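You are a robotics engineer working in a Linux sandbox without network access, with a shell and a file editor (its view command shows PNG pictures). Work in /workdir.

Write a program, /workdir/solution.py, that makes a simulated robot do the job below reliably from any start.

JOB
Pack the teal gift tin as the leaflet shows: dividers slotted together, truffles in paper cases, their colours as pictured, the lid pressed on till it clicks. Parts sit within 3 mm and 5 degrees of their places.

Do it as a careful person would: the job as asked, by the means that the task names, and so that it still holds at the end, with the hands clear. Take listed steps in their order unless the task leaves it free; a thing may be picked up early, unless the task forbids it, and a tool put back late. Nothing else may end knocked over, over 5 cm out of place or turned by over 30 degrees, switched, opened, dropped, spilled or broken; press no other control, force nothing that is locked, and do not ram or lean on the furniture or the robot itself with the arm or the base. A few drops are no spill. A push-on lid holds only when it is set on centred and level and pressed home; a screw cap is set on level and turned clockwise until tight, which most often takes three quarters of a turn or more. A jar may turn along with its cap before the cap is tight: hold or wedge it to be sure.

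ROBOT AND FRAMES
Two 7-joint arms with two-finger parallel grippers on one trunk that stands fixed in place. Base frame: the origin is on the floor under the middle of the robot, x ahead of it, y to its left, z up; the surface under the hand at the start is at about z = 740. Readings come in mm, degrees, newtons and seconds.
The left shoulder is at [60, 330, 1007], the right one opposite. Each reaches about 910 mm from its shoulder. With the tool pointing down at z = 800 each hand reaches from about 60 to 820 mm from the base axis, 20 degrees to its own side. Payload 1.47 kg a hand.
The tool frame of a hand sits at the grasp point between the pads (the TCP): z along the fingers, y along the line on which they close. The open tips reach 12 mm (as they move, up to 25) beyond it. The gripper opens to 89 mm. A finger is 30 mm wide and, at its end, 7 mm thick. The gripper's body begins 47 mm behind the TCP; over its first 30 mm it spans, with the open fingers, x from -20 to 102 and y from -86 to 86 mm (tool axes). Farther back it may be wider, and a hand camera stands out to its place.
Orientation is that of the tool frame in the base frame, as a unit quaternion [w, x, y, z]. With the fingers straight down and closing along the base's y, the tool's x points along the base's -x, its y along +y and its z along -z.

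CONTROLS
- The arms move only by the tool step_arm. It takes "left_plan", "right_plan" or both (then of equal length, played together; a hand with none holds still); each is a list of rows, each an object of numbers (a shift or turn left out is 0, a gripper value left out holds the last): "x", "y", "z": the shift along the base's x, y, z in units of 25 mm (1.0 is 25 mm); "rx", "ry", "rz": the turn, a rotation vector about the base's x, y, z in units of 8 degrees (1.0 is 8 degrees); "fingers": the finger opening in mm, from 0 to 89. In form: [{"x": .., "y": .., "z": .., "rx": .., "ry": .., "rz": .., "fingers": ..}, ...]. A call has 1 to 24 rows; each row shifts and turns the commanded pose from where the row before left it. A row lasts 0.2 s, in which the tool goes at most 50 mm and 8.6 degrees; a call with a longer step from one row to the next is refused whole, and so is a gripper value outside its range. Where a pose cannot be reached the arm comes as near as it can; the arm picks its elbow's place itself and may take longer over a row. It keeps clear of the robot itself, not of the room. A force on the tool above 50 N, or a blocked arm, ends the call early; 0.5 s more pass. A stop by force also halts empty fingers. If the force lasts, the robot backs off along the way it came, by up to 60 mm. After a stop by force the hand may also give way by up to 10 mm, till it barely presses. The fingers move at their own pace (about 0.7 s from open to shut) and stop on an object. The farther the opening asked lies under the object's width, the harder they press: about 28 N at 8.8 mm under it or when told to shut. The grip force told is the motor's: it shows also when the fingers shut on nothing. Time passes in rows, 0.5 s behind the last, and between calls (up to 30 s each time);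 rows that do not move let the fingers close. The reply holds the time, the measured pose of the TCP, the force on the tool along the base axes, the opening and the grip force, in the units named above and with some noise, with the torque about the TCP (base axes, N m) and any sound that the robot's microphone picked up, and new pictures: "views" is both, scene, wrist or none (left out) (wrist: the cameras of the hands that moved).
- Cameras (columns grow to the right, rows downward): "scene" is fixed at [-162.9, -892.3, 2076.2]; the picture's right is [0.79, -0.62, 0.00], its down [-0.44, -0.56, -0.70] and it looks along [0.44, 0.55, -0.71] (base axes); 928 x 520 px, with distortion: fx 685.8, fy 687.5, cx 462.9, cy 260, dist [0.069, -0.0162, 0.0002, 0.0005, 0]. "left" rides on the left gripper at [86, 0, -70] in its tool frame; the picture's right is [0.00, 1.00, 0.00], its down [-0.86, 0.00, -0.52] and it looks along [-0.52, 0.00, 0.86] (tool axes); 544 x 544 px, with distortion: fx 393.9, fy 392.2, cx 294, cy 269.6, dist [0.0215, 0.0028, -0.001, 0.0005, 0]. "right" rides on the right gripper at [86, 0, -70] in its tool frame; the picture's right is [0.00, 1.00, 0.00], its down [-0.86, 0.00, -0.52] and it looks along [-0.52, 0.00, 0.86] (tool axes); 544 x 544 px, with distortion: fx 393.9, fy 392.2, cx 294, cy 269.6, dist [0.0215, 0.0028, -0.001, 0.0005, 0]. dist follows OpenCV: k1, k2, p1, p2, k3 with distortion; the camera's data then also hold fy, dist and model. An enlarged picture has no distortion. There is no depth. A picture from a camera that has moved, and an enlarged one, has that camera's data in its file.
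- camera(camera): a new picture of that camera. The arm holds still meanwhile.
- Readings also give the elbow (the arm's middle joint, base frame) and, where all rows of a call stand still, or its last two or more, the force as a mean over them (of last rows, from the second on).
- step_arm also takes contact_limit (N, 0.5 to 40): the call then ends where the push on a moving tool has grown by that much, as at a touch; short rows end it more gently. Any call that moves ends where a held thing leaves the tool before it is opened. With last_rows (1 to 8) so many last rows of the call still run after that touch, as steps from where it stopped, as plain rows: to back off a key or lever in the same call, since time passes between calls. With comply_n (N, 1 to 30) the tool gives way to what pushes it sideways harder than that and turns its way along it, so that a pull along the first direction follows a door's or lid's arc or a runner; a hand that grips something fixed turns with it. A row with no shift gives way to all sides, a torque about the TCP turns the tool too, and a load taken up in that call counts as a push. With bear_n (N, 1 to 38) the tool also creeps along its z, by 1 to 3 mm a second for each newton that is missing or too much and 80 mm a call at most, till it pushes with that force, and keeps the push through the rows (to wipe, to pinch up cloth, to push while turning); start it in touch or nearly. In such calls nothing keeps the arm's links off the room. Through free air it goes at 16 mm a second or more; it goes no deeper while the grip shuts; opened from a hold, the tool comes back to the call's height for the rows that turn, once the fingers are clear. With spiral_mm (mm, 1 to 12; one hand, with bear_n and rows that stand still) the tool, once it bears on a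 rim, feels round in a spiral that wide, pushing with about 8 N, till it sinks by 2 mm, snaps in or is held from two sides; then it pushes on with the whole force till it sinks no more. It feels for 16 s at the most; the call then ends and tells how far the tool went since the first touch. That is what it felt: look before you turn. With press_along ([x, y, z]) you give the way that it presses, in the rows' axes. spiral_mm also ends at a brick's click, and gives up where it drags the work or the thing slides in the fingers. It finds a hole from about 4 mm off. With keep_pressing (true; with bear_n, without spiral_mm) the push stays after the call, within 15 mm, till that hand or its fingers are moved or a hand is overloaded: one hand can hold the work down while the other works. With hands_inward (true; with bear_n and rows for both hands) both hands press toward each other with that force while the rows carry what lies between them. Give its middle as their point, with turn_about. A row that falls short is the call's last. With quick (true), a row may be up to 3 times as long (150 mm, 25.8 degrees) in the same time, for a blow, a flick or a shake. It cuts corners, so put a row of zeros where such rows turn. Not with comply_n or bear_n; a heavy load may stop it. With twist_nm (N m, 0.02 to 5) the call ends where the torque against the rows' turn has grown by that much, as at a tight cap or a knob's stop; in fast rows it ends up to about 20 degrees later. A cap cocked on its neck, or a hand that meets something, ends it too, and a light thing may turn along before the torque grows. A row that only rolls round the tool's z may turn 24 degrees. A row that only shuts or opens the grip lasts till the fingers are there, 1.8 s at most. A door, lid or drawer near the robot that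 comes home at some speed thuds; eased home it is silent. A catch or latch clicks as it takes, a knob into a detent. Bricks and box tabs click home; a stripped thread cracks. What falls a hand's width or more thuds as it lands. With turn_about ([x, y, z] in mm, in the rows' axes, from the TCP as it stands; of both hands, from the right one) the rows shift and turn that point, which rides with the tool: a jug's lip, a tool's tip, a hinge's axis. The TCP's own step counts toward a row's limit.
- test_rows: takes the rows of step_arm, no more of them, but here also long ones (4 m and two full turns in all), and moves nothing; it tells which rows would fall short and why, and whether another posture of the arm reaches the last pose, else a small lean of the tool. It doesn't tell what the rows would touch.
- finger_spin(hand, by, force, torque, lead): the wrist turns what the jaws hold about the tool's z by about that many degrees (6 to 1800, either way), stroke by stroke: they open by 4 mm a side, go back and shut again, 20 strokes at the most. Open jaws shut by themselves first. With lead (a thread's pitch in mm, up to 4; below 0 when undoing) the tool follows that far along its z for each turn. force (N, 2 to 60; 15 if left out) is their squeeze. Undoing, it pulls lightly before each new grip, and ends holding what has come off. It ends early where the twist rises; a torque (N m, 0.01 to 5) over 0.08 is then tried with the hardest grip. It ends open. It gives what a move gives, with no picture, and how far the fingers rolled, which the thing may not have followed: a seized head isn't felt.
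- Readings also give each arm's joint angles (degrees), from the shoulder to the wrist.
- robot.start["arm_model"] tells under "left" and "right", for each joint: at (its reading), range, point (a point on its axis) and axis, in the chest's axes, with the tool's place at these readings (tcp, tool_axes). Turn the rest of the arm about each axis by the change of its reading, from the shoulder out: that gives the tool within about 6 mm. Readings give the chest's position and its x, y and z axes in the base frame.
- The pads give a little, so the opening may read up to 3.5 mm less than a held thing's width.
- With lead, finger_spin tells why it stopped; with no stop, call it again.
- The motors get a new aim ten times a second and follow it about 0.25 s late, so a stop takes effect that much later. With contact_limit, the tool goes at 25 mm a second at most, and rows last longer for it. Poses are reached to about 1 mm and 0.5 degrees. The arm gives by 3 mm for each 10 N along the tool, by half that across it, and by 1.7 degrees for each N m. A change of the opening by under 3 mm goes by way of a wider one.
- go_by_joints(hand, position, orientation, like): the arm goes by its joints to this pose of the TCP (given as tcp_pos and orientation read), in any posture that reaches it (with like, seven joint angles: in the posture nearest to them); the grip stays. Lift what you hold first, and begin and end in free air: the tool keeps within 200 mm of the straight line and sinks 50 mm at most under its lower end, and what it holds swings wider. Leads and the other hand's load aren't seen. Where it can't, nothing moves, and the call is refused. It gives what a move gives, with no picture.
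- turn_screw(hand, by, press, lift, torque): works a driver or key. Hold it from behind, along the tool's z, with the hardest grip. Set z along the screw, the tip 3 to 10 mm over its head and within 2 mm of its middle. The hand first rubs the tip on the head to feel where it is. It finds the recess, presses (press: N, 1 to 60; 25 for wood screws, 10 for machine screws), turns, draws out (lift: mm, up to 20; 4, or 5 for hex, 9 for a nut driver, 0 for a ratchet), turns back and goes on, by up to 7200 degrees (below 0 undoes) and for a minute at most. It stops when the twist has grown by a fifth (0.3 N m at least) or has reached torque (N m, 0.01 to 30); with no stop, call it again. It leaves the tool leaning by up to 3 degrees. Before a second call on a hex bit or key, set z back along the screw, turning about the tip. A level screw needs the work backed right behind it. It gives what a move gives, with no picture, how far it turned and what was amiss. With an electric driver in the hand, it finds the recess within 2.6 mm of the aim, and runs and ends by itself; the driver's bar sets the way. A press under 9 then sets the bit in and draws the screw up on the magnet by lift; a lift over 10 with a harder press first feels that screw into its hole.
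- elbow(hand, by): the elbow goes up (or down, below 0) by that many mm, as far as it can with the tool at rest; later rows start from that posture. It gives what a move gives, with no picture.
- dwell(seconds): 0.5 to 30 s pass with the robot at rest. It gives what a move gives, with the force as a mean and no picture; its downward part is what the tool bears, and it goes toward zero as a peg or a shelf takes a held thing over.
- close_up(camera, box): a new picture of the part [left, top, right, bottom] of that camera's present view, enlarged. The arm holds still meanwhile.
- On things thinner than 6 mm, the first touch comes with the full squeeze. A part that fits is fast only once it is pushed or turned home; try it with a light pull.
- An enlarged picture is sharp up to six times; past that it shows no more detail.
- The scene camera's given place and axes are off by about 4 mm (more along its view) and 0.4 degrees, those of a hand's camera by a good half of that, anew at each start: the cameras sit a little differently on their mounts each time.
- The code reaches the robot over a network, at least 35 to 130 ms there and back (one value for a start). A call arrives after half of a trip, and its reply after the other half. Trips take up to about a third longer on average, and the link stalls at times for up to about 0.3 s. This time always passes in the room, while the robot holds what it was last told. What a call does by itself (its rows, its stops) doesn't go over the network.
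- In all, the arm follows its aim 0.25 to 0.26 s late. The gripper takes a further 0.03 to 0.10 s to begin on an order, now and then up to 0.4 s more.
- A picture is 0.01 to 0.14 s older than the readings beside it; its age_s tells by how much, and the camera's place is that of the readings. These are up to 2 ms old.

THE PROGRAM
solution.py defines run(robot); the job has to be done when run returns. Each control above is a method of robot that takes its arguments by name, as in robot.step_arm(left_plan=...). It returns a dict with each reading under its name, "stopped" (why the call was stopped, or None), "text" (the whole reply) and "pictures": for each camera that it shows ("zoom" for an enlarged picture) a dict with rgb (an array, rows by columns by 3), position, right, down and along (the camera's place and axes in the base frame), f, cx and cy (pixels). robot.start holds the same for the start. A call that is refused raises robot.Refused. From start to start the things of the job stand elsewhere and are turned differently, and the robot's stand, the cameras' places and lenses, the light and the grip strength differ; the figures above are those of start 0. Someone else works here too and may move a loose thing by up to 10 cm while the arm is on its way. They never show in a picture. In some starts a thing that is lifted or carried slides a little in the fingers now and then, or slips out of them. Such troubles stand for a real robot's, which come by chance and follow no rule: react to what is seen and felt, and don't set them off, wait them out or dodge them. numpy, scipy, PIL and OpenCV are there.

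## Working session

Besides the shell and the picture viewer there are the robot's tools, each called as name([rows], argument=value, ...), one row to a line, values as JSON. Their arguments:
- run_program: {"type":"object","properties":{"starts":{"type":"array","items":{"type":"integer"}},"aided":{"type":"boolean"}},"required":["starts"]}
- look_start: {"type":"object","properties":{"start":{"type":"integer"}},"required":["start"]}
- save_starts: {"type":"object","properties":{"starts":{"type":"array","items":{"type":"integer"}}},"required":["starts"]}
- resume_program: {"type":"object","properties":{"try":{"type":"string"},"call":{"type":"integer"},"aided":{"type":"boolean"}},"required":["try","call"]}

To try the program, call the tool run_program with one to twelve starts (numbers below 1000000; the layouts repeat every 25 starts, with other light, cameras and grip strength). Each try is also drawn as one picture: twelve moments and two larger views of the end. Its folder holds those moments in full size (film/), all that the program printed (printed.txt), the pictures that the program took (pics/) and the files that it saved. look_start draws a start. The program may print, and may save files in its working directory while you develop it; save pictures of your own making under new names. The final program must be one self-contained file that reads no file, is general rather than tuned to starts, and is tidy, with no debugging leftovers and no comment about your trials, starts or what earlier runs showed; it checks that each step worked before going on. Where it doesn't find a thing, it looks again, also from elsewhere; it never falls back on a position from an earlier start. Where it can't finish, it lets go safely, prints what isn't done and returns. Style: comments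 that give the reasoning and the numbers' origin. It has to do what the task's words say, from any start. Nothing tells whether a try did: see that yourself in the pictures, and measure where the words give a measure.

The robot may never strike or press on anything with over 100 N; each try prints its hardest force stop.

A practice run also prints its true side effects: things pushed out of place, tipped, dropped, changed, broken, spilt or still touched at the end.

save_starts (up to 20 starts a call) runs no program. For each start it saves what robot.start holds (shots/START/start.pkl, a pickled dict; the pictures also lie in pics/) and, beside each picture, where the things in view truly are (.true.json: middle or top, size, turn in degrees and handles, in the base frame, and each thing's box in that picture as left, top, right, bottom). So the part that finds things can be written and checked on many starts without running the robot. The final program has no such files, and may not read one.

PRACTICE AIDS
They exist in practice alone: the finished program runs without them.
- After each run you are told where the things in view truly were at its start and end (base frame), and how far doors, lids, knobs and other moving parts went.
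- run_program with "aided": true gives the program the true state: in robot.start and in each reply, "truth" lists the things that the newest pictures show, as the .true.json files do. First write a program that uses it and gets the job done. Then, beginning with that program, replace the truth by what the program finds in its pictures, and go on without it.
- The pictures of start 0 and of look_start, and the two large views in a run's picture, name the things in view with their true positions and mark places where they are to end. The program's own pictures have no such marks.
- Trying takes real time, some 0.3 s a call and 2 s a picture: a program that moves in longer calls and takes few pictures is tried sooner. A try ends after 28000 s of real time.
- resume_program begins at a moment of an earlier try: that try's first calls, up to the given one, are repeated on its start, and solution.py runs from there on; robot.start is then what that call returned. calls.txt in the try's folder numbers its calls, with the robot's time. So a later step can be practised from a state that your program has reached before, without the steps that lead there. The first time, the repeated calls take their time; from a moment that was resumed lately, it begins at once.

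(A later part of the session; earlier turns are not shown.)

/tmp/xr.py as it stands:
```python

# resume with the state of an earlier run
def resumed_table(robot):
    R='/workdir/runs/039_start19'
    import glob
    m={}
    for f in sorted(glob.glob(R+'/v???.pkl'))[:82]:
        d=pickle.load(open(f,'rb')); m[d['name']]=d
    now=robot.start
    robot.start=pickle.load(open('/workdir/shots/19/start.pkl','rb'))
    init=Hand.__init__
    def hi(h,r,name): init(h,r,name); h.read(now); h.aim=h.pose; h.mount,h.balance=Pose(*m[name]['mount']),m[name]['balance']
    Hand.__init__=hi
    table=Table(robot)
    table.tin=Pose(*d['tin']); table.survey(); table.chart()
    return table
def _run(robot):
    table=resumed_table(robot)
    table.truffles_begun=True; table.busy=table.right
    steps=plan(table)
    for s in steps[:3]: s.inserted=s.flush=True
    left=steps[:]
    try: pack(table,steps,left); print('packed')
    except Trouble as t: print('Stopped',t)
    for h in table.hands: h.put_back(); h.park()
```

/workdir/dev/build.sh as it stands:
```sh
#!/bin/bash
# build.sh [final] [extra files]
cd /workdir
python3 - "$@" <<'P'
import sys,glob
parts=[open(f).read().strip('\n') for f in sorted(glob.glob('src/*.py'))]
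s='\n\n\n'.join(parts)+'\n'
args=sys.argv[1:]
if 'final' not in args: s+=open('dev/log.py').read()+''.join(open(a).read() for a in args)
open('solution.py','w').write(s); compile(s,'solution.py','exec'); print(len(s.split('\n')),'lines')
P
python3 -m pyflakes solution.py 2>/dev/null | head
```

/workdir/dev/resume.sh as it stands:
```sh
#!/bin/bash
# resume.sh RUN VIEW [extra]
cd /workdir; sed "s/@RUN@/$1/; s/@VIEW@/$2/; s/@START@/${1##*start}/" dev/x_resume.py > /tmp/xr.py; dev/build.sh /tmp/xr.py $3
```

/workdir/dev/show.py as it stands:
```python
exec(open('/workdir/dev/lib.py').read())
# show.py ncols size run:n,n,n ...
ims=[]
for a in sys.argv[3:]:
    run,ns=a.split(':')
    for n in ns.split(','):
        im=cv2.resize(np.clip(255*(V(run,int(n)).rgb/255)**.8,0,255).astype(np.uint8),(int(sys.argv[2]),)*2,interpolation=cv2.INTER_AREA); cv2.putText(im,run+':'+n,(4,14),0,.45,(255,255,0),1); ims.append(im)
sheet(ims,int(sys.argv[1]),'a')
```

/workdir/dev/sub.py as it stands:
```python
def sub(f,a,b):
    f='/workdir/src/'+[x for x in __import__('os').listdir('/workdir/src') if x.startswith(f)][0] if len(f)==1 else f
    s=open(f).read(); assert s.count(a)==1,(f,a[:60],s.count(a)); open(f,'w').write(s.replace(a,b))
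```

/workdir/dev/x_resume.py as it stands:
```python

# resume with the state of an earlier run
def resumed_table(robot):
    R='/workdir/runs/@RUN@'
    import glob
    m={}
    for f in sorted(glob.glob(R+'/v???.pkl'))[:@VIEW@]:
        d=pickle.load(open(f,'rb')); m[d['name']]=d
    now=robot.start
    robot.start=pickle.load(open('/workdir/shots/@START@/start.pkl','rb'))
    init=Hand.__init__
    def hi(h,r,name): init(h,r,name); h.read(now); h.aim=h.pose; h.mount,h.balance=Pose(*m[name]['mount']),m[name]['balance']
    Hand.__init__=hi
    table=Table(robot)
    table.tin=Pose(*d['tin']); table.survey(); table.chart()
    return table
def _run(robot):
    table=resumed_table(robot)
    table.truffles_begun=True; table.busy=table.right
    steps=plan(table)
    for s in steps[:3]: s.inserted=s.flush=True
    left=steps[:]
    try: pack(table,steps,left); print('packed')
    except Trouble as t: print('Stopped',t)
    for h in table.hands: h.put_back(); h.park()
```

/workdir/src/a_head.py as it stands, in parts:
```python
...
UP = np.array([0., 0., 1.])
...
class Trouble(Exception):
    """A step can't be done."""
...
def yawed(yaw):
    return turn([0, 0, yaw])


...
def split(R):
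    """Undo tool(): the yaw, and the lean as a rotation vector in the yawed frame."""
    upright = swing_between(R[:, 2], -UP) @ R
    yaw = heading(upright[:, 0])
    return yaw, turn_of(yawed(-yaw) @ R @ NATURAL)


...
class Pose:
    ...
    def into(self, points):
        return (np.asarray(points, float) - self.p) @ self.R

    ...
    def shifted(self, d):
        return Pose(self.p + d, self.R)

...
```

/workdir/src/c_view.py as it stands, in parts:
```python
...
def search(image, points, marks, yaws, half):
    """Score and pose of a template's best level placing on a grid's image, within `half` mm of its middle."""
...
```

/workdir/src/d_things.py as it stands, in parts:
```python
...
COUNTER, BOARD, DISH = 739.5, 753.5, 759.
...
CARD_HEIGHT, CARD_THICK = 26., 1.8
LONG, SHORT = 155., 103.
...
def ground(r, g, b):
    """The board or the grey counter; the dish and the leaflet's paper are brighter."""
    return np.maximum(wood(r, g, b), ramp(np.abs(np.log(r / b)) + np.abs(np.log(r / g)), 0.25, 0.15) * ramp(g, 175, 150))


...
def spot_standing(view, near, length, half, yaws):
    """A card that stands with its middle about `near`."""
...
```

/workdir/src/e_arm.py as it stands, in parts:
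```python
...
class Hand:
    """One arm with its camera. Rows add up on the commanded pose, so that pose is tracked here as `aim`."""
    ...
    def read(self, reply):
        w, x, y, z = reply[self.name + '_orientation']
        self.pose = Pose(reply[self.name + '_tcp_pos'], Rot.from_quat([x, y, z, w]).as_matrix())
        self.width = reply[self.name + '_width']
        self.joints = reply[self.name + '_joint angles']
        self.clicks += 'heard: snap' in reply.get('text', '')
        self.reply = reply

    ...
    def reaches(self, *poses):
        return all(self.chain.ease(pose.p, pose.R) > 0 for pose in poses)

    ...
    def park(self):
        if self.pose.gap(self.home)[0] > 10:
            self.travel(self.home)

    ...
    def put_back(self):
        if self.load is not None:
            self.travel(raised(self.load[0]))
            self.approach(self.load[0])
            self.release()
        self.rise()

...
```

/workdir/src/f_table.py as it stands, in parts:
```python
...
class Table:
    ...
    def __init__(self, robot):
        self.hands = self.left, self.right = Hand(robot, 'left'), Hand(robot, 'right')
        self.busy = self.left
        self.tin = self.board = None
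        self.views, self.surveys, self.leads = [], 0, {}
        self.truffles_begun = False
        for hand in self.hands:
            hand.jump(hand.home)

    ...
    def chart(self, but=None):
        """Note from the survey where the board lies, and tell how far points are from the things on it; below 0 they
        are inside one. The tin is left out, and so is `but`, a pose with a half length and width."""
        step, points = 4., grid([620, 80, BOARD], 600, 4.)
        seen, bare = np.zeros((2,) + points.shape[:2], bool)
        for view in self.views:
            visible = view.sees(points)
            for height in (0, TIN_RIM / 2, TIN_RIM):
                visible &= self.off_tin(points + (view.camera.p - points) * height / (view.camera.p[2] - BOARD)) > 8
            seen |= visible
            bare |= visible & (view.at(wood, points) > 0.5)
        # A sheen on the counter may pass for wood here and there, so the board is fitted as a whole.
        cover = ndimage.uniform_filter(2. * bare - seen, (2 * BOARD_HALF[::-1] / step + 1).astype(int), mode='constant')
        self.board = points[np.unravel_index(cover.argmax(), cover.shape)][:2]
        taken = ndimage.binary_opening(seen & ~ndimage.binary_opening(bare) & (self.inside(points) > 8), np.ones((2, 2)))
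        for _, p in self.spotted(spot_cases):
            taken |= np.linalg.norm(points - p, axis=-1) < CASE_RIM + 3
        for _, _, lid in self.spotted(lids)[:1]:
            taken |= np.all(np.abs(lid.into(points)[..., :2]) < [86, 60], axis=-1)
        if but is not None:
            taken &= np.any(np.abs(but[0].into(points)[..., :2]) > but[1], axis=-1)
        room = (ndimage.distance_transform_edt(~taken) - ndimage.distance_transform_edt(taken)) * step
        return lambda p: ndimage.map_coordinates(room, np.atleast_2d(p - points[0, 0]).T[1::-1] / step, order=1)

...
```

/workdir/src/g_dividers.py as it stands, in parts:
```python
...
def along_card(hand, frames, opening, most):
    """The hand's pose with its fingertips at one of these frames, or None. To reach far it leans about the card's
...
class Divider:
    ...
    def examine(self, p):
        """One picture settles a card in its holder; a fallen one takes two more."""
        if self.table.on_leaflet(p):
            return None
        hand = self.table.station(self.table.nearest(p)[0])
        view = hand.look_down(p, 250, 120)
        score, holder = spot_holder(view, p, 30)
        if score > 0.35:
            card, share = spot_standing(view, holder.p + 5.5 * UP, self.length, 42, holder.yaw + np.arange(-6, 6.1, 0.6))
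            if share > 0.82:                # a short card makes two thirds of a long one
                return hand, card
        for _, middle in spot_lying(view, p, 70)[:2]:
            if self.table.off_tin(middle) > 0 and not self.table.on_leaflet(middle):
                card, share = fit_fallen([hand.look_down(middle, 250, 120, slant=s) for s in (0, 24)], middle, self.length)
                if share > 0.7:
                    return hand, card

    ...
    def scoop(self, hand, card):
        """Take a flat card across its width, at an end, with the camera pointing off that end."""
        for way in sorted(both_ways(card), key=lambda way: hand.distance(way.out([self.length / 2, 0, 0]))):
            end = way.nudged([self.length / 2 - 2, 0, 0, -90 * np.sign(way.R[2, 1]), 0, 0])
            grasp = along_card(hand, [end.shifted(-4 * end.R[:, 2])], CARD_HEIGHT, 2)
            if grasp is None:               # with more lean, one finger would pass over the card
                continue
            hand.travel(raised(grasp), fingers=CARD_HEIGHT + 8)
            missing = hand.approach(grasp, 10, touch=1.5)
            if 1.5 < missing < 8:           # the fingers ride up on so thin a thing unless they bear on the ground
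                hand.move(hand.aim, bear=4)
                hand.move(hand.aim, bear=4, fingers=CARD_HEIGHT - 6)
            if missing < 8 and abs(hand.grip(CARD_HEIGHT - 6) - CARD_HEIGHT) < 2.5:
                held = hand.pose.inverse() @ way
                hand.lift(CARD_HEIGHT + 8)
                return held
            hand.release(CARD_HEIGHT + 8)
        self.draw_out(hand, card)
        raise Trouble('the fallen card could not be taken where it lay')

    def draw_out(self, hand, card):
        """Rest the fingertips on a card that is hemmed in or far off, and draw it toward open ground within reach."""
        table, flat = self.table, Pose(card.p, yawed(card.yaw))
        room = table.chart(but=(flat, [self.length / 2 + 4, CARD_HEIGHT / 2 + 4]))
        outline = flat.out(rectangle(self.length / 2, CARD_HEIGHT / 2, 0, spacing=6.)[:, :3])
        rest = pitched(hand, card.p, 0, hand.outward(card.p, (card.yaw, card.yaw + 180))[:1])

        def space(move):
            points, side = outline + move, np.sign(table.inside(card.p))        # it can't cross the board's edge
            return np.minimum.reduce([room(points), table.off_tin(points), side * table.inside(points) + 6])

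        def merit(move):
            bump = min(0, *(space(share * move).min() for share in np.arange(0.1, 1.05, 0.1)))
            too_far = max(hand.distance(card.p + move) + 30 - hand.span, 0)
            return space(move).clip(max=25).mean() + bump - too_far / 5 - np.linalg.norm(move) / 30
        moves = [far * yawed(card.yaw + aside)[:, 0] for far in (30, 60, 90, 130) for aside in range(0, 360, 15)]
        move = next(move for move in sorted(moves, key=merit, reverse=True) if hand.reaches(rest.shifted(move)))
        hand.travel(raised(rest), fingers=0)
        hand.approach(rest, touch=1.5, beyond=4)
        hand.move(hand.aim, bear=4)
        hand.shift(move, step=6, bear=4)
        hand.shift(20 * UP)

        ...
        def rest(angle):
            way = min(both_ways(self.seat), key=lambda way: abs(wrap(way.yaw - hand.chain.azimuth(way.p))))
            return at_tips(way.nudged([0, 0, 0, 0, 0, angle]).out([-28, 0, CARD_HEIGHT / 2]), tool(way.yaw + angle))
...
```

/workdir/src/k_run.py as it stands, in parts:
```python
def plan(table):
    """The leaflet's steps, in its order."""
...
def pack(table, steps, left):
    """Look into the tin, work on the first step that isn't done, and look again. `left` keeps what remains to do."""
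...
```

```bash
cd /workdir && cat > /tmp/e.py <<'E'
exec(open('dev/sub.py').read())
sub('f',"self.tin = self.board = None","self.tin = self.board = self.holder = None")
sub('f',"""        if but is not None:
""","""        if self.holder is not None:         # its glossy top may pass for wood, and the cards in it are too thin to show
            taken |= np.all(np.abs(self.holder.into(points)[..., :2]) < [SHORT / 2, 48], axis=-1)
        if but is not None:
""")
sub('g',"""            card, share = spot_standing(view, holder.p + 5.5 * UP, self.length, 42, holder.yaw + np.arange(-6, 6.1, 0.6))
            if share > 0.82:                # a short card makes two thirds of a long one
                return hand, card
""","""            self.table.holder = holder
            for up, half in ((5.5, 42), (1, 70)):       # in a slot, or dropped onto its edge beside the holder
                card, share = spot_standing(view, holder.p + up * UP, self.length, half, holder.yaw + np.arange(-6, 6.1, 0.6))
                if share > 0.82:            # a short card makes two thirds of a long one
                    return hand, card
""")
sub('g',"""            grasp = along_card(hand, [end.shifted(-4 * end.R[:, 2])], CARD_HEIGHT, 2)
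            if grasp is None:               # with more lean, one finger would pass over the card
                continue
""","""            # Where the card's end lies on the ground, one finger of a leaning hand would pass over it.
            most = 14 if end.p[2] > self.table.ground(end.p) + 8 else 2
            grasp = along_card(hand, [end.shifted(-4 * end.R[:, 2])], CARD_HEIGHT, most)
            if grasp is None:
                continue
""")
sub('g',"""            return space(move).clip(max=25).mean() + bump - too_far / 5 - np.linalg.norm(move) / 30
        moves = [far * yawed(card.yaw + aside)[:, 0] for far in (30, 60, 90, 130) for aside in range(0, 360, 15)]
""","""            return space(move).clip(max=25).mean() + 3 * bump - too_far / 5 - np.linalg.norm(move) / 30
        asides = range(0, 360, 15 if card.p[2] < BOARD + 10 else 180)       # off the holder it only goes lengthwise
        moves = [far * yawed(card.yaw + aside)[:, 0] for far in (30, 60, 90, 130) for aside in asides]
""")
sub('g',"""        move = next(move for move in sorted(moves, key=merit, reverse=True) if hand.reaches(rest.shifted(move)))
""","""        move = next((move for move in sorted(moves, key=merit, reverse=True) if hand.reaches(rest.shifted(move))), None)
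        if move is None:
            raise Trouble('the card is out of reach')
""")
E
python3 /tmp/e.py
cat > dev/x_resume2.py <<'E'

# resume before the dividers are in
_sh=Hand.shift
def sh(h,d,**k):
    if k.get('step')==6: log('## DRAG',fmt(np.array(d,float)))
    return _sh(h,d,**k)
Hand.shift=sh
def _run(robot):
    table=resumed_table(robot)
    class No:
        name='end'
        def covers(s,v): return False
        def done(s,v): return True
    steps=plan(table)[:1]+[No()]
    try: pack(table,steps,steps[:]); print('ok')
    except Trouble as t: print('Stopped',t)
    for h in table.hands: h.put_back(); h.park()
E
dev/resume.sh 047_start100 26 dev/x_resume2.py
```

```text
2036 lines
```

resume_program(try="046_start100", call=121, aided=true)

```text
start 100: the program ran to its end; ended at 947 s after 356 calls; force stops 0; side effects: none; picture: runs/050_start100/film.png
truly, at the start (base frame, mm): gift tin middle [588.0, -62.0, 776.0], turned -179.0 degrees; long divider middle [795.0, 175.0, 771.0], turned -90.0 degrees; short divider middle [723.0, 175.0, 771.0], turned -90.0 degrees; short divider middle [759.0, 175.0, 771.0], turned -90.0 degrees; paper case middle [465.0, 100.0, 756.0], turned 130.0 degrees; dark truffle middle [714.0, -217.0, 774.0], turned -90.0 degrees; paper case middle [591.0, 116.0, 763.0], turned -127.0 degrees; coconut truffle middle [654.0, -217.0, 774.0], turned -40.0 degrees; paper case middle [519.0, 191.0, 763.0], turned 168.0 degrees; pistachio truffle middle [714.0, -333.0, 774.0], turned 10.0 degrees; paper case middle [860.0, 264.0, 757.0], turned -88.0 degrees; pistachio truffle middle [654.0, -275.0, 774.0], turned 60.0 degrees; paper case middle [517.0, 271.0, 763.0], turned 146.0 degrees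; coconut truffle middle [654.0, -333.0, 774.0], turned 110.0 degrees; paper case middle [650.0, 337.0, 763.0], turned 91.0 degrees; dark truffle middle [714.0, -275.0, 774.0], turned 160.0 degrees
truly, at the end (base frame, mm): gift tin middle [572.0, -62.0, 776.0], turned 180.0 degrees; long divider middle [759.0, 304.0, 755.0], turned -65.0 degrees; short divider middle [645.0, 296.0, 771.0], turned -59.0 degrees; short divider middle [675.0, 315.0, 771.0], turned -59.0 degrees; paper case middle [465.0, 100.0, 756.0], turned 130.0 degrees; dark truffle middle [714.0, -217.0, 774.0], turned -90.0 degrees; paper case middle [591.0, 116.0, 763.0], turned -127.0 degrees; coconut truffle middle [654.0, -217.0, 774.0], turned -40.0 degrees; paper case middle [519.0, 191.0, 763.0], turned 168.0 degrees; pistachio truffle middle [714.0, -333.0, 774.0], turned 10.0 degrees; paper case middle [860.0, 264.0, 757.0], turned -88.0 degrees; pistachio truffle middle [654.0, -275.0, 774.0], turned 60.0 degrees; paper case middle [517.0, 271.0, 763.0], turned 146.0 degrees; coconut truffle middle [654.0, -333.0, 774.0], turned 110.0 degrees; paper case middle [627.0, 361.0, 763.0], turned 124.0 degrees; dark truffle middle [714.0, -275.0, 774.0], turned 160.0 degrees
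the long divider: the fallen card could not be taken where it lay
the long divider: the fallen card could not be taken where it lay
the long divider: the fallen card could not be taken where it lay
the long divider: the fallen card could not be taken where it lay
the long divider: the fallen card could not be taken where it lay
the long divider: the fallen card could not be taken where it lay
the long divider: the fallen card could not be taken where it lay
the long divider: the fallen card could not be taken where it lay
the long divider: the fallen card could not be taken where it lay
the long divider: the fallen card could not be taken where it lay
the long divider: the fallen card could not be taken where it lay
the long divider: the fallen card could not be taken where it lay
Stopped the long divider did not work out
t=947 calls=356 pics=63
```

```bash
cd /workdir && grep -E "##|fit_fallen|draw_out|scoop|approach|grip|spot_standing" runs/050_start100/log.txt | grep -v "! " | cut -c1-190 | head -70
```

```text
 265.5 c32   = spot_standing v009 (<727.6,193.3,771.0 y-90.8 t0.0> 0.67) TRUE short divider [726.0, 176.0, 771.0] y-91.0 t6
 265.5 c32   = spot_standing v009 (<727.0,194.9,766.5 y-90.8 t0.0> 0.68) TRUE short divider [726.0, 176.0, 771.0] y-91.0 t6
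 269.7 c36   = fit_fallen (v010 v011) (<818.9,196.5,760.1 y-90.8 t62.5> 0.72) TRUE long divider [819.0, 175.0, 762.0] y-91.0 t122
 275.4 c39    > scoop the long divider left <818.9,196.5,760.1 y-90.8 t62.5>
 275.4 c39     > draw_out the long divider left <818.9,196.5,760.1 y-90.8 t62.5>
 293.7 c42      = approach left <813.9,197.4,783.8 y-91.0 t12.0> -> 8.26 err [-1.9  0.5]
 294.8 c43      ## DRAG [ 1.3 90.   0. ]
 308.1 c50   = spot_standing v013 (<755.1,177.4,771.0 y-84.2 t0.0> 0.67) TRUE short divider [755.0, 185.0, 771.0] y-84.0 t0
 308.1 c50   = spot_standing v013 (<755.1,176.5,766.5 y-84.2 t0.0> 0.69) TRUE short divider [755.0, 185.0, 771.0] y-84.0 t0
 313.7 c56   = fit_fallen (v014 v015) (<812.0,194.9,760.4 y-83.1 t62.3> 0.97) TRUE long divider [813.0, 195.0, 762.0] y-83.0 t122
 319.3 c59    > scoop the long divider left <812.0,194.9,760.4 y-83.1 t62.3>
 319.3 c59     > draw_out the long divider left <812.0,194.9,760.4 y-83.1 t62.3>
 335.2 c62      = approach left <808.3,195.6,784.4 y-83.3 t9.0> -> 7.49 err [-2.   0.7]
 336.4 c63      ## DRAG [-10.8  89.3   0. ]
 349.6 c70   = spot_standing v017 (<712.5,172.5,771.0 y-77.0 t0.0> 0.67) TRUE short divider [710.0, 185.0, 771.0] y-77.0 t0
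 349.6 c70   = spot_standing v017 (<710.7,176.5,766.5 y-77.0 t0.0> 0.68) TRUE short divider [710.0, 185.0, 771.0] y-77.0 t0
 356.6 c77   = fit_fallen (v018 v019) (<799.4,216.2,760.0 y-75.4 t62.2> 0.96) TRUE long divider [800.0, 217.0, 762.0] y-75.0 t122
 362.2 c80    > scoop the long divider left <799.4,216.2,760.0 y-75.4 t62.2>
 362.2 c80     > draw_out the long divider left <799.4,216.2,760.0 y-75.4 t62.2>
 378.0 c83      = approach left <796.9,216.6,784.1 y-75.5 t6.0> -> 6.75 err [-1. -0.]
 379.2 c84      ## DRAG [-22.7  87.1   0. ]
 394.2 c93   = spot_standing v021 (<726.0,225.0,771.0 y-69.9 t0.0> 0.67) TRUE short divider [735.0, 202.0, 771.0] y-70.0 t0
 394.2 c93   = spot_standing v021 (<738.9,188.8,766.5 y-69.9 t0.0> 0.68) TRUE short divider [735.0, 202.0, 771.0] y-70.0 t0
 397.8 c97   = fit_fallen (v022 v023) (<784.1,235.8,759.4 y-68.6 t62.7> 0.85) TRUE long divider [785.0, 236.0, 762.0] y-68.0 t121
 403.4 c100   > scoop the long divider left <784.1,235.8,759.4 y-68.6 t62.7>
 403.4 c100    > draw_out the long divider left <784.1,235.8,759.4 y-68.6 t62.7>
 420.5 c103     = approach left <782.8,236.0,783.6 y-68.6 t3.0> -> 7.51 err [-2.   0.4]
 421.6 c104     ## DRAG [-21.9  55.9   0. ]
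 433.4 c111  = spot_standing v025 (<714.8,230.9,771.0 y-64.2 t0.0> 0.67) TRUE short divider [726.0, 208.0, 771.0] y-64.0 t0
 433.4 c111  = spot_standing v025 (<682.4,212.6,766.5 y-63.8 t0.0> 0.69) TRUE short divider [694.0, 191.0, 771.0] y-64.0 t0
 437.0 c115  = fit_fallen (v026 v027) (<772.9,254.1,754.0 y-63.9 t90.0> 0.80) TRUE long divider [773.0, 254.0, 755.0] y-64.0 t90
 442.8 c118   > scoop the long divider left <772.9,254.1,754.0 y-63.9 t90.0>
 459.0 c123    = approach left <739.7,321.9,774.9 y116.1 t0.0> 10 -> 3.92 err [0.3 0.1]
 462.8 c126    = grip left 20.00 -> 19.80 0.1N
 464.5 c127    = grip left 34.00 -> 34.00 0.2N
 465.9 c128    > draw_out the long divider left <772.9,254.1,754.0 y-63.9 t90.0>
 485.5 c134     = approach left <771.7,254.2,778.3 y-63.9 t3.0> -> 4.64 err [-1.5  0.3]
 486.6 c135     ## DRAG [-26.4  53.9   0. ]
 501.9 c146  = fit_fallen (v030 v031) (<774.2,254.8,754.4 y-64.4 t90.0> 0.82) TRUE long divider [775.0, 255.0, 755.0] y-64.0 t90
 507.7 c149   > scoop the long divider left <774.2,254.8,754.4 y-64.4 t90.0>
 521.3 c152    = approach left <741.6,322.9,775.3 y115.6 t0.0> 10 -> 15.41 err [ 0.9 -0.3]
 522.4 c153    = grip left 34.00 -> 33.80 0.3N
 523.8 c154    > draw_out the long divider left <774.2,254.8,754.4 y-64.4 t90.0>
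 541.3 c157     = approach left <772.9,254.9,778.7 y-64.5 t3.0> -> 4.54 err [-2.3 -0.6]
 542.4 c158     ## DRAG [-25.9  54.1   0. ]
 559.2 c171  = fit_fallen (v034 v035) (<777.3,256.1,754.2 y-64.4 t90.0> 0.95) TRUE long divider [778.0, 256.0, 755.0] y-64.0 t90
 565.4 c174   > scoop the long divider left <777.3,256.1,754.2 y-64.4 t90.0>
 579.6 c177    = approach left <744.7,324.2,775.1 y115.6 t0.0> 10 -> 15.45 err [ 0.4 -0.2]
 580.8 c178    = grip left 34.00 -> 34.20 0.2N
 582.1 c179    > draw_out the long divider left <777.3,256.1,754.2 y-64.4 t90.0>
 599.0 c182     = approach left <776.1,256.2,778.4 y-64.5 t3.0> -> 1.98 err [-1.9 -0. ]
 600.2 c183     ## DRAG [-25.9  54.1   0. ]
 617.3 c196  = fit_fallen (v038 v039) (<757.4,293.7,754.6 y-64.5 t90.0> 0.91) TRUE long divider [758.0, 294.0, 755.0] y-64.0 t90
 623.2 c199   > scoop the long divider left <757.4,293.7,754.6 y-64.5 t90.0>
 637.8 c202    = approach left <724.9,361.8,775.5 y115.5 t0.0> 10 -> 14.82 err [ 0.5 -0.3]
 639.0 c203    = grip left 34.00 -> 33.80 0.0N
 640.3 c204    > draw_out the long divider left <757.4,293.7,754.6 y-64.5 t90.0>
 657.0 c207     = approach left <757.4,293.7,778.9 y-64.5 t0.0> -> 1.21 err [ 0.9 -0.8]
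 658.1 c208     ## DRAG [22.8 19.5  0. ]
 697.5 c237  = spot_standing v048 (<666.2,333.7,771.0 y-59.0 t0.0> 0.71) TRUE short divider [676.0, 316.0, 771.0] y-59.0 t6
 697.5 c237  = spot_standing v048 (<667.9,331.3,766.5 y-59.0 t0.0> 0.72) TRUE short divider [676.0, 316.0, 771.0] y-59.0 t6
 706.4 c246  = fit_fallen (v050 v051) (<773.4,306.5,754.3 y-65.2 t90.0> 0.96) TRUE long divider [774.0, 307.0, 755.0] y-65.0 t90
 712.4 c249   > scoop the long divider left <773.4,306.5,754.3 y-65.2 t90.0>
 731.8 c256    = approach left <741.8,375.1,775.1 y114.8 t0.0> 10 -> 3.67 err [ 0.7 -0.1]
 735.4 c259    = grip left 20.00 -> 20.30 0.1N
 737.2 c260    = grip left 34.00 -> 34.20 0.3N
 738.5 c261    > draw_out the long divider left <773.4,306.5,754.3 y-65.2 t90.0>
 755.6 c264     = approach left <773.4,306.5,778.5 y-65.2 t0.0> -> 1.46 err [1.  0.9]
 756.7 c265     ## DRAG [  5.1 -29.6   0. ]
 772.1 c276  = fit_fallen (v054 v055) (<779.0,286.7,754.1 y-65.4 t90.0> 0.97) TRUE long divider [779.0, 287.0, 755.0] y-65.0 t90
```

```bash
cd /workdir && rm -f v/a.png && python3 dev/show.py 4 380 050_start100:9,10,14,15,26,30,38,50
```

```text
(no output)
```

View /workdir/v/a.png

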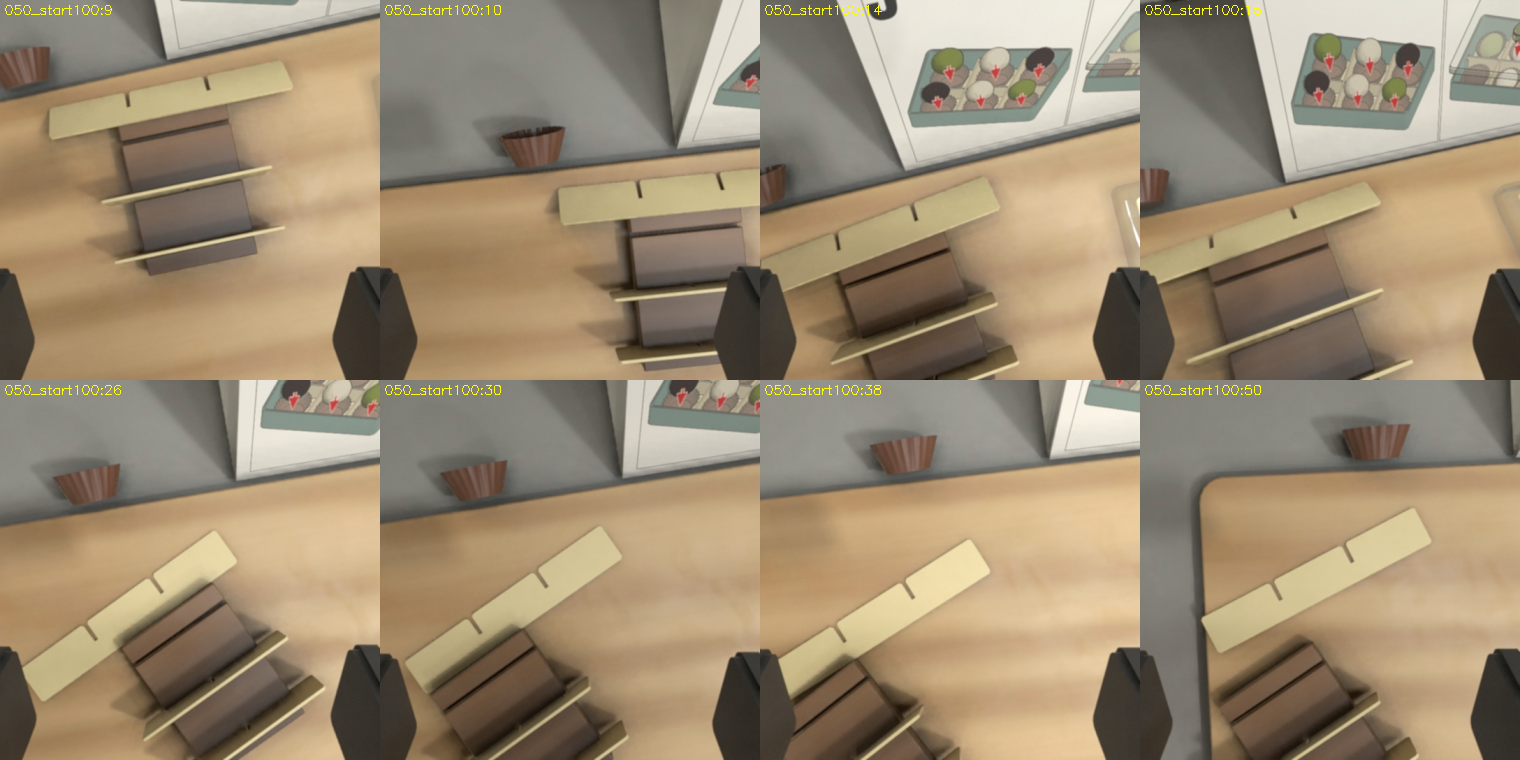

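```bash
cd /workdir && python3 - <<'E'
import glob,re
for f in sorted(glob.glob('runs/*/log.txt')):
    L=open(f).read().split('\n')
    for i,l in enumerate(L):
        if '> scoop' in l:
            out=[]
            for m in L[i+1:i+9]:
                if 'approach' in m: out.append(re.search(r'<[^>]*>',m).group(0)+m.split('->')[1][:6])
                elif 'grip' in m and ' 20' in m.split('->')[0][-8:]: out.append('G'+m.split('->')[1])
                elif 'scoop' in m or 'draw_out' in m: break
            if out: print(f[5:17],l.split('divider')[1][:48],' '.join(out))
E
cat dev/x_scoop.py | head -60; grep -n "def tip_length" -A6 src/a_head.py
```

```text
031_start4/l  left <644.4,213.2,753.6 y91.3 t88.5> <642.7,262.8,774.2 y91.3 t1.5> 23.91
031_start4/l  left <644.4,213.3,753.2 y91.3 t88.5> <642.7,262.8,773.9 y91.3 t1.5> 23.64
031_start4/l  left <644.4,213.4,753.1 y91.3 t89.2> <642.9,262.9,773.8 y91.3 t0.8> 16.44
031_start4/l  left <644.5,213.3,753.4 y91.4 t89.0> <643.0,263.0,773.9 y91.4 t1.1> 16.17
031_start4/l  left <644.4,213.5,753.7 y91.4 t88.9> <642.8,263.4,773.6 y91.4 t1.5> 16.52
031_start4/l  left <644.5,213.2,753.7 y91.4 t88.8> <642.9,262.9,774.1 y91.4 t1.4> 15.80
031_start4/l  left <644.4,213.4,753.1 y91.3 t88.8> <642.8,263.0,773.6 y91.3 t1.2> 16.47
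031_start8/l  left <776.5,225.5,766.3 y89.6 t89.9> <775.7,301.0,787.2 y89.6 t2.9> 0.16  G 26.10 21.8N
031_start8/l  left <692.5,227.3,754.3 y88.8 t88.9> <693.1,276.8,775.2 y88.8 t1.1> 3.92  G 19.70 0.1N
031_start8/l  left <689.2,227.3,754.0 y88.8 t89.2> <690.5,276.8,774.9 y88.8 t0.8> 4.00  G 19.90 0.2N
031_start8/l  left <692.4,227.3,753.6 y88.6 t89.6> <693.5,276.8,774.5 y88.6 t0.4> 4.51  G 19.50 0.0N
031_start8/l  left <690.7,227.5,753.6 y88.4 t89.6> <692.0,276.9,774.6 y88.4 t0.4> 4.32  G 19.50 0.1N
031_start8/l  left <690.1,227.2,753.7 y88.0 t89.8> <691.7,276.7,774.6 y88.0 t0.2> 4.21  G 19.80 0.0N
031_start8/l  left <686.6,227.0,754.0 y87.9 t89.5> <688.3,276.2,775.4 y87.9 t0.8> 3.79  G 19.60 0.0N
031_start8/l  left <644.9,311.1,753.2 y87.7 t89.7> <647.0,360.9,773.2 y87.7 t1.0> 6.12  G 20.40 0.2N
034_start18/  left <692.5,340.3,767.0 y94.9 t89.3> <685.8,415.6,787.5 y94.9 t0.7> 21.39 <698.7,265.2,788.1 y-85.1 t0.7> 4.56  G 25.10 11.7N
034_start18/  left <686.6,384.8,765.6 y89.6 t89.6> <686.4,335.6,787.2 y-90.4 t0.9> 21.25 <687.1,434.6,785.8 y89.6 t0.9> 22.18
034_start18/  left <639.0,328.3,754.2 y100.6 t88.5> <629.3,376.7,775.4 y100.6 t1.6> 14.44 <647.6,279.4,774.6 y-79.4 t1.6> 22.97
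034_start18/  left <638.8,328.2,753.7 y100.6 t88.6> <629.3,376.6,775.0 y100.6 t1.5> 15.09 <647.4,279.3,774.0 y-79.4 t1.5> 23.70
034_start18/  left <638.8,328.1,754.0 y100.6 t88.3> <629.2,376.4,775.6 y100.6 t1.9> 14.25 <647.3,279.0,774.2 y-79.4 t1.9> 5.12  G 19.50 0.1N
034_start18/  left <638.4,329.0,754.5 y100.9 t87.7> <628.2,377.2,775.9 y100.9 t2.4> 13.29 <647.0,280.0,774.7 y-79.1 t2.4> 4.89  G 19.50 0.0N
034_start18/  left <639.0,329.6,753.5 y101.3 t88.9> <629.0,377.9,774.6 y101.3 t1.1> 15.37 <648.4,280.9,774.1 y-78.7 t1.1> 5.24  G 19.60 0.0N
034_start18/  left <636.9,329.0,753.6 y101.4 t88.6> <626.6,377.0,775.3 y101.4 t1.7> 6.49  G 20.30 0.1N <646.3,280.0,773.7 y-78.6 t1.7> 5.84  G 19.50 0.0N
034_start2/l  left <710.0,261.2,758.9 y109.9 t64.6> <684.7,304.8,777.3 y109.9 t25.4> 8.57  <718.3,211.7,778.2 y-70.1 t25.4> 21.53
034_start2/l  left <709.8,261.0,759.8 y109.8 t64.4> <684.6,304.5,778.6 y109.8 t25.6> 7.22  G 20.00 0.2N <718.1,211.4,778.7 y-70.2 t25.6> 21.08
034_start2/l  left <708.6,261.6,754.3 y107.8 t88.0> <693.0,308.1,776.2 y107.8 t2.3> 14.02 <723.1,213.9,774.1 y-72.2 t2.3> 5.66  G 20.30 0.3N
034_start2/l  left <707.4,262.7,754.4 y108.7 t87.9> <691.0,308.9,776.4 y108.7 t2.5> 13.96 <722.7,215.1,774.0 y-71.3 t2.5> 23.73
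034_start2/l  left <707.2,262.8,754.1 y108.7 t88.4> <690.9,309.2,775.7 y108.7 t1.9> 14.43 <722.6,215.4,774.2 y-71.3 t1.9> 5.28  G 19.60 0.0N
034_start2/l  left <707.1,263.4,753.4 y108.8 t88.9> <690.8,309.9,774.6 y108.8 t1.2> 15.76 <722.7,216.2,773.9 y-71.2 t1.2> 5.08  G 20.10 0.1N
034_start2/l  left <706.2,264.7,754.2 y109.5 t88.1> <689.2,310.7,776.3 y109.5 t2.4> 13.93 <722.3,217.4,773.8 y-70.5 t2.4> 5.89  G 20.00 0.2N
034_start2/l  left <705.1,264.9,754.6 y110.5 t87.3> <687.0,310.5,776.5 y110.5 t3.0> 13.36 <721.6,217.7,774.3 y-69.5 t3.0> 5.67  G 20.70 0.2N
034_start20/  left <697.2,277.5,765.8 y89.4 t87.8> <696.8,326.9,786.8 y89.4 t2.3> -0.34 G 25.70 16.5N
034_start8/l  left <774.6,224.7,766.6 y89.6 t88.5> <774.5,300.2,787.5 y89.6 t1.5> 0.16  G 26.10 22.0N

def _run(robot):
    table=Table(robot); steps=plan(table)
    table.find_tin(); table.chart(); table.station(table.left); table.calibrate(table.left)
    d=steps[1]; h,held=d.take(*table.find('divider',cards,d.examine,keep=True))
    spot=table.free_spot(h,np.array([600,150,BOARD])); log('spot',spot)
    g=Pose(spot+16*UP,tool(90)@turn([25,0,0]))@held.inverse() if 0 else Pose(spot+15*UP,yawed(90)@turn([30,0,0]))@held.inverse()
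    h.travel(raised(g)); h.approach(g); h.release(30); h.rise(); p=spot
    for mode in (('up',0.),('up',-0.6),('bear',2),('bear',5),('up',0.3),('bear',2),('up',-1.2),('bear',8),('up',0),('bear',3)):
        v=h.look_down(p,250,120); t=min([t for t in _S['truth'] if 'divider' in t['name']],key=lambda t:np.linalg.norm(np.array(t['centre'])-p)); p=np.array(t['centre'])
        card,sh=fit_fallen([v,h.look_down(p,250,120,aside=60)],p,SHORT)
        way=max(both_ways(card),key=lambda w:w.R[1,0])
        end=Pose(way.out([SHORT/2-2,0,0]),yawed(way.yaw)); end.p[2]=BOARD+.9
        grasp=end@at_tips(-4*UP,tool(0),CARD_HEIGHT)
        h.travel(raised(grasp),fingers=34); m=h.approach(grasp,10,touch=1.5); z0=h.tips[2]; f0=h.reply['left_contact_force'][2]
        if mode[0]=='up':
            if mode[1]: h.shift(mode[1]*UP)
            h.grip(20)
        else:
            h.move(h.aim,bear=mode[1]); h.move(h.aim,bear=mode[1],fingers=20); h.grip(20)
        z1=h.tips[2]; f1=h.reply['left_contact_force']; w=h.width; at=h.aim
        h.shift(10*UP,step=5); h.shift(30*UP); h.look(); t=min([t for t in _S['truth'] if 'divider' in t['name']],key=lambda t:np.linalg.norm(np.array(t['centre'])-p))
        log('RESULT',mode,'touch z %.1f f %.1f; after %.1f %s w %.1f lifted w %.1f'%(z0,f0,z1,f1,w,h.width),t['centre'],t['tilt'])
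        h.approach(at.shifted(1.5*UP)); h.release(34); h.rise()
70:def tip_length(opening):
71-    """How far the fingertips reach beyond the TCP: they swing on 55 mm links."""
72-    return np.sqrt(55. ** 2 - ((opening - 18.) / 2) ** 2) - 30.
73-
74-
75-class Pose:
76-    """A body's place p and axes R in the base frame."""Traceback (most recent call last):
  File "<stdin>", line 8, in <module>
AttributeError: 'NoneType' object has no attribute 'group'
```

```bash
cd /workdir && grep -h RESULT runs/*/log.txt | cut -c14-150 | tail -22; python3 - <<'E'
import glob,re
for f in sorted(glob.glob('runs/*/log.txt')):
    if f[5:8]<'036': continue
    L=open(f).read().split('\n')
    for i,l in enumerate(L):
        if '> scoop' in l:
            out=[]
            for m in L[i+1:i+9]:
                if '= approach' in m: out.append(re.search(r'<[^>]*>',m).group(0)+m.split('->')[1][:6])
                elif 'grip' in m and ' 20' in m.split('->')[0][-8:]: out.append('G'+m.split('->')[1])
                elif 'scoop' in m or 'draw_out' in m: break
            if out and re.search(r',75\d\.\d y',l): print(f[5:17],l.split('divider')[1][:42],' '.join(out))
E
```

```text
RESULT ('up', 0.0) touch z 799.3 f 1.3; after 799.2 [0.5, 0.2, 1.9] w 19.5 lifted w 19.5 [493.0, 160.0, 755.0] 90
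RESULT ('up', -0.6) touch z 799.3 f 1.0; after 799.2 [0.3, -0.3, 1.6] w 20.3 lifted w 20.1 [493.0, 160.0, 755.0] 90
RESULT ('bear', 2) touch z 799.1 f 0.1; after 799.1 [1.1, 1.4, 2.3] w 20.1 lifted w 20.1 [493.0, 160.0, 755.0] 90
RESULT ('bear', 5) touch z 799.2 f 1.2; after 798.8 [2.3, 1.3, 4.8] w 20.2 lifted w 19.7 [493.0, 160.0, 755.0] 90
RESULT ('up', 0.3) touch z 754.1 f -0.5; after 755.8 [-1.1, -0.2, 2.6] w 20.4 lifted w 20.4 [493.0, 160.0, 755.0] 90
RESULT ('bear', 2) touch z 799.3 f 0.8; after 799.2 [1.2, 0.9, 2.0] w 20.3 lifted w 19.7 [493.0, 160.0, 755.0] 90
RESULT ('up', -1.2) touch z 799.0 f 0.4; after 799.0 [2.7, 1.0, 2.8] w 20.5 lifted w 20.5 [493.0, 160.0, 755.0] 90
RESULT ('bear', 8) touch z 799.0 f 1.4; after 798.8 [2.4, 0.1, 7.8] w 21.0 lifted w 19.9 [493.0, 160.0, 755.0] 90
RESULT ('up', 0) touch z 799.1 f 0.9; after 799.1 [1.1, 0.2, 1.1] w 20.2 lifted w 20.1 [493.0, 160.0, 755.0] 90
RESULT ('bear', 3) touch z 799.2 f 1.0; after 799.1 [1.3, 0.9, 3.5] w 20.4 lifted w 19.9 [493.0, 160.0, 755.0] 90
RESULT ('up', 0.0) touch z 754.4 f 0.8; after 755.8 [-1.1, -0.3, 3.9] w 19.8 lifted w 19.8 [493.0, 160.0, 755.0] 90
RESULT ('up', -0.6) touch z 754.3 f -0.2; after 754.4 [-2.1, 0.7, 5.9] w 25.7 lifted w 25.7 [504.0, 161.0, 793.0] 91
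RESULT ('bear', 2) touch z 754.3 f 1.3; after 754.3 [-0.8, -0.2, 0.5] w 26.0 lifted w 26.0 [502.0, 158.0, 795.0] 90
RESULT ('bear', 5) touch z 754.4 f 0.4; after 754.2 [0.6, -0.1, 4.1] w 25.9 lifted w 25.9 [499.0, 159.0, 793.0] 90
RESULT ('up', 0.3) touch z 754.3 f 0.0; after 754.2 [-0.4, -0.1, 0.3] w 25.8 lifted w 25.8 [502.0, 161.0, 795.0] 90
RESULT ('bear', 2) touch z 754.3 f 1.2; after 754.3 [-0.9, 0.9, 0.6] w 26.0 lifted w 26.0 [503.0, 163.0, 795.0] 90
RESULT ('up', -1.2) touch z 754.4 f 0.4; after 754.1 [-0.4, -0.2, 4.6] w 26.1 lifted w 26.1 [505.0, 162.0, 793.0] 90
RESULT ('bear', 8) touch z 754.2 f 0.8; after 754.2 [-2.5, -0.1, 8.8] w 26.0 lifted w 26.0 [503.0, 161.0, 791.0] 90
RESULT ('up', 0) touch z 754.4 f 0.1; after 754.3 [-0.2, -0.2, 0.5] w 26.0 lifted w 26.0 [505.0, 159.0, 795.0] 90
RESULT ('bear', 3) touch z 754.3 f 0.6; after 754.1 [1.0, -0.9, 3.5] w 26.1 lifted w 26.1 [503.0, 158.0, 794.0] 90
036_start18/  left <646.1,310.5,754.2 y89.4 t89.5> <646.8,359.9,775.3 y89.4 t0.5> 15.55 <645.8,260.9,774.8 y-90.6 t0.5> 18.07
036_start18/  left <648.4,330.1,753.5 y89.8 t89.3> <648.5,280.5,774.2 y-90.2 t0.7> 4.59  G 19.50 0.2N <648.9,379.5,774.6 y89.8 t0.7> 16.14
036_start18/  left <650.9,346.0,754.5 y91.4 t89.2> <651.8,296.0,774.0 y-88.6 t1.7> 5.45  G 19.70 0.2N <649.4,394.9,776.6 y91.4 t1.7> 14.06
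036_start18/  left <649.4,364.8,753.5 y91.4 t89.9> <650.6,315.3,774.4 y-88.6 t0.1> 4.40  G 20.10 0.2N <648.1,414.3,774.4 y91.4 t0.1> 16.13
036_start18/  left <651.3,380.3,753.6 y91.6 t89.9> <652.7,330.7,774.2 y-88.4 t0.4> 4.64  G 20.00 0.1N <649.9,429.6,774.7 y91.6 t0.4> 15.88
036_start18/  left <653.7,358.1,753.9 y90.9 t89.7> <654.6,309.0,775.5 y-89.1 t0.9> 3.53  G 19.80 0.5N <653.0,407.9,773.9 y90.9 t0.9> 16.65
036_start18/  left <655.2,373.7,753.7 y91.5 t89.6> <656.4,324.1,774.2 y-88.5 t0.6> 4.70  G 20.40 0.1N <653.8,423.0,775.0 y91.5 t0.6> 15.34
036_start8/l  left <698.4,228.6,753.6 y89.8 t88.1> <699.3,277.9,774.9 y89.8 t2.0> 4.79  G 19.40 0.2N <698.9,178.9,774.0 y-90.2 t2.0> 28.13
036_start9/l  left <625.7,169.8,753.5 y90.7 t89.9> <625.0,219.3,774.5 y90.7 t0.1> 8.23  <626.2,120.3,774.3 y-89.3 t0.1> 10.49
036_start9/l  left <627.5,189.0,754.2 y90.8 t89.7> <627.0,238.2,775.7 y90.8 t0.9> 7.08  G 19.50 0.1N <628.3,139.2,774.3 y-89.2 t0.9> 10.68
036_start9/l  left <629.7,204.1,753.9 y91.0 t89.9> <628.8,253.4,775.1 y91.0 t0.5> 7.76  G 19.90 0.4N <630.6,154.4,774.3 y-89.0 t0.5> 9.85 
036_start9/l  left <631.8,222.8,754.1 y91.2 t89.9> <630.8,272.3,775.0 y91.2 t0.1> 13.19 <632.9,173.3,775.0 y-88.8 t0.1> 3.53  G 19.80 0.4N
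036_start9/l  left <634.3,208.4,754.2 y90.2 t89.9> <634.2,257.7,775.7 y90.2 t0.8> 14.96 <634.5,158.7,774.5 y-89.8 t0.8> 18.05
036_start9/l  left <637.6,228.2,753.8 y90.2 t89.9> <637.4,277.7,774.7 y90.2 t0.1> 3.82  G 19.40 0.0N <637.8,178.7,774.7 y-89.8 t0.1> 15.89
036_start9/l  left <639.6,212.5,753.9 y90.4 t89.9> <639.3,261.7,775.3 y90.4 t0.6> 15.44 <640.1,162.8,774.3 y-89.6 t0.6> 18.33
036_start9/l  left <641.8,227.1,754.0 y90.5 t88.6> <640.8,276.6,775.0 y90.5 t1.4> 4.14  G 19.50 0.2N <641.7,177.6,774.8 y-89.5 t1.4> 15.40
050_start100  left <772.9,254.1,754.0 y-63.9 t90.0> <739.7,321.9,774.9 y116.1 t0.0> 3.92  G 19.80 0.1N
050_start100  left <774.2,254.8,754.4 y-64.4 t90.0> <741.6,322.9,775.3 y115.6 t0.0> 15.41
050_start100  left <777.3,256.1,754.2 y-64.4 t90.0> <744.7,324.2,775.1 y115.6 t0.0> 15.45
050_start100  left <757.4,293.7,754.6 y-64.5 t90.0> <724.9,361.8,775.5 y115.5 t0.0> 14.82
050_start100  left <773.4,306.5,754.3 y-65.2 t90.0> <741.8,375.1,775.1 y114.8 t0.0> 3.67  G 20.30 0.1N
050_start100  left <779.0,286.7,754.1 y-65.4 t90.0> <747.6,355.4,774.9 y114.6 t0.0> 3.88  G 19.60 0.0N
050_start100  left <764.5,303.0,754.3 y-65.5 t90.0> <733.1,371.7,775.1 y114.5 t0.0> 7.78  G 20.30 0.1N
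050_start100  left <773.1,285.8,752.9 y-65.3 t90.0> <741.5,354.4,773.8 y114.7 t0.0> 8.84 
```

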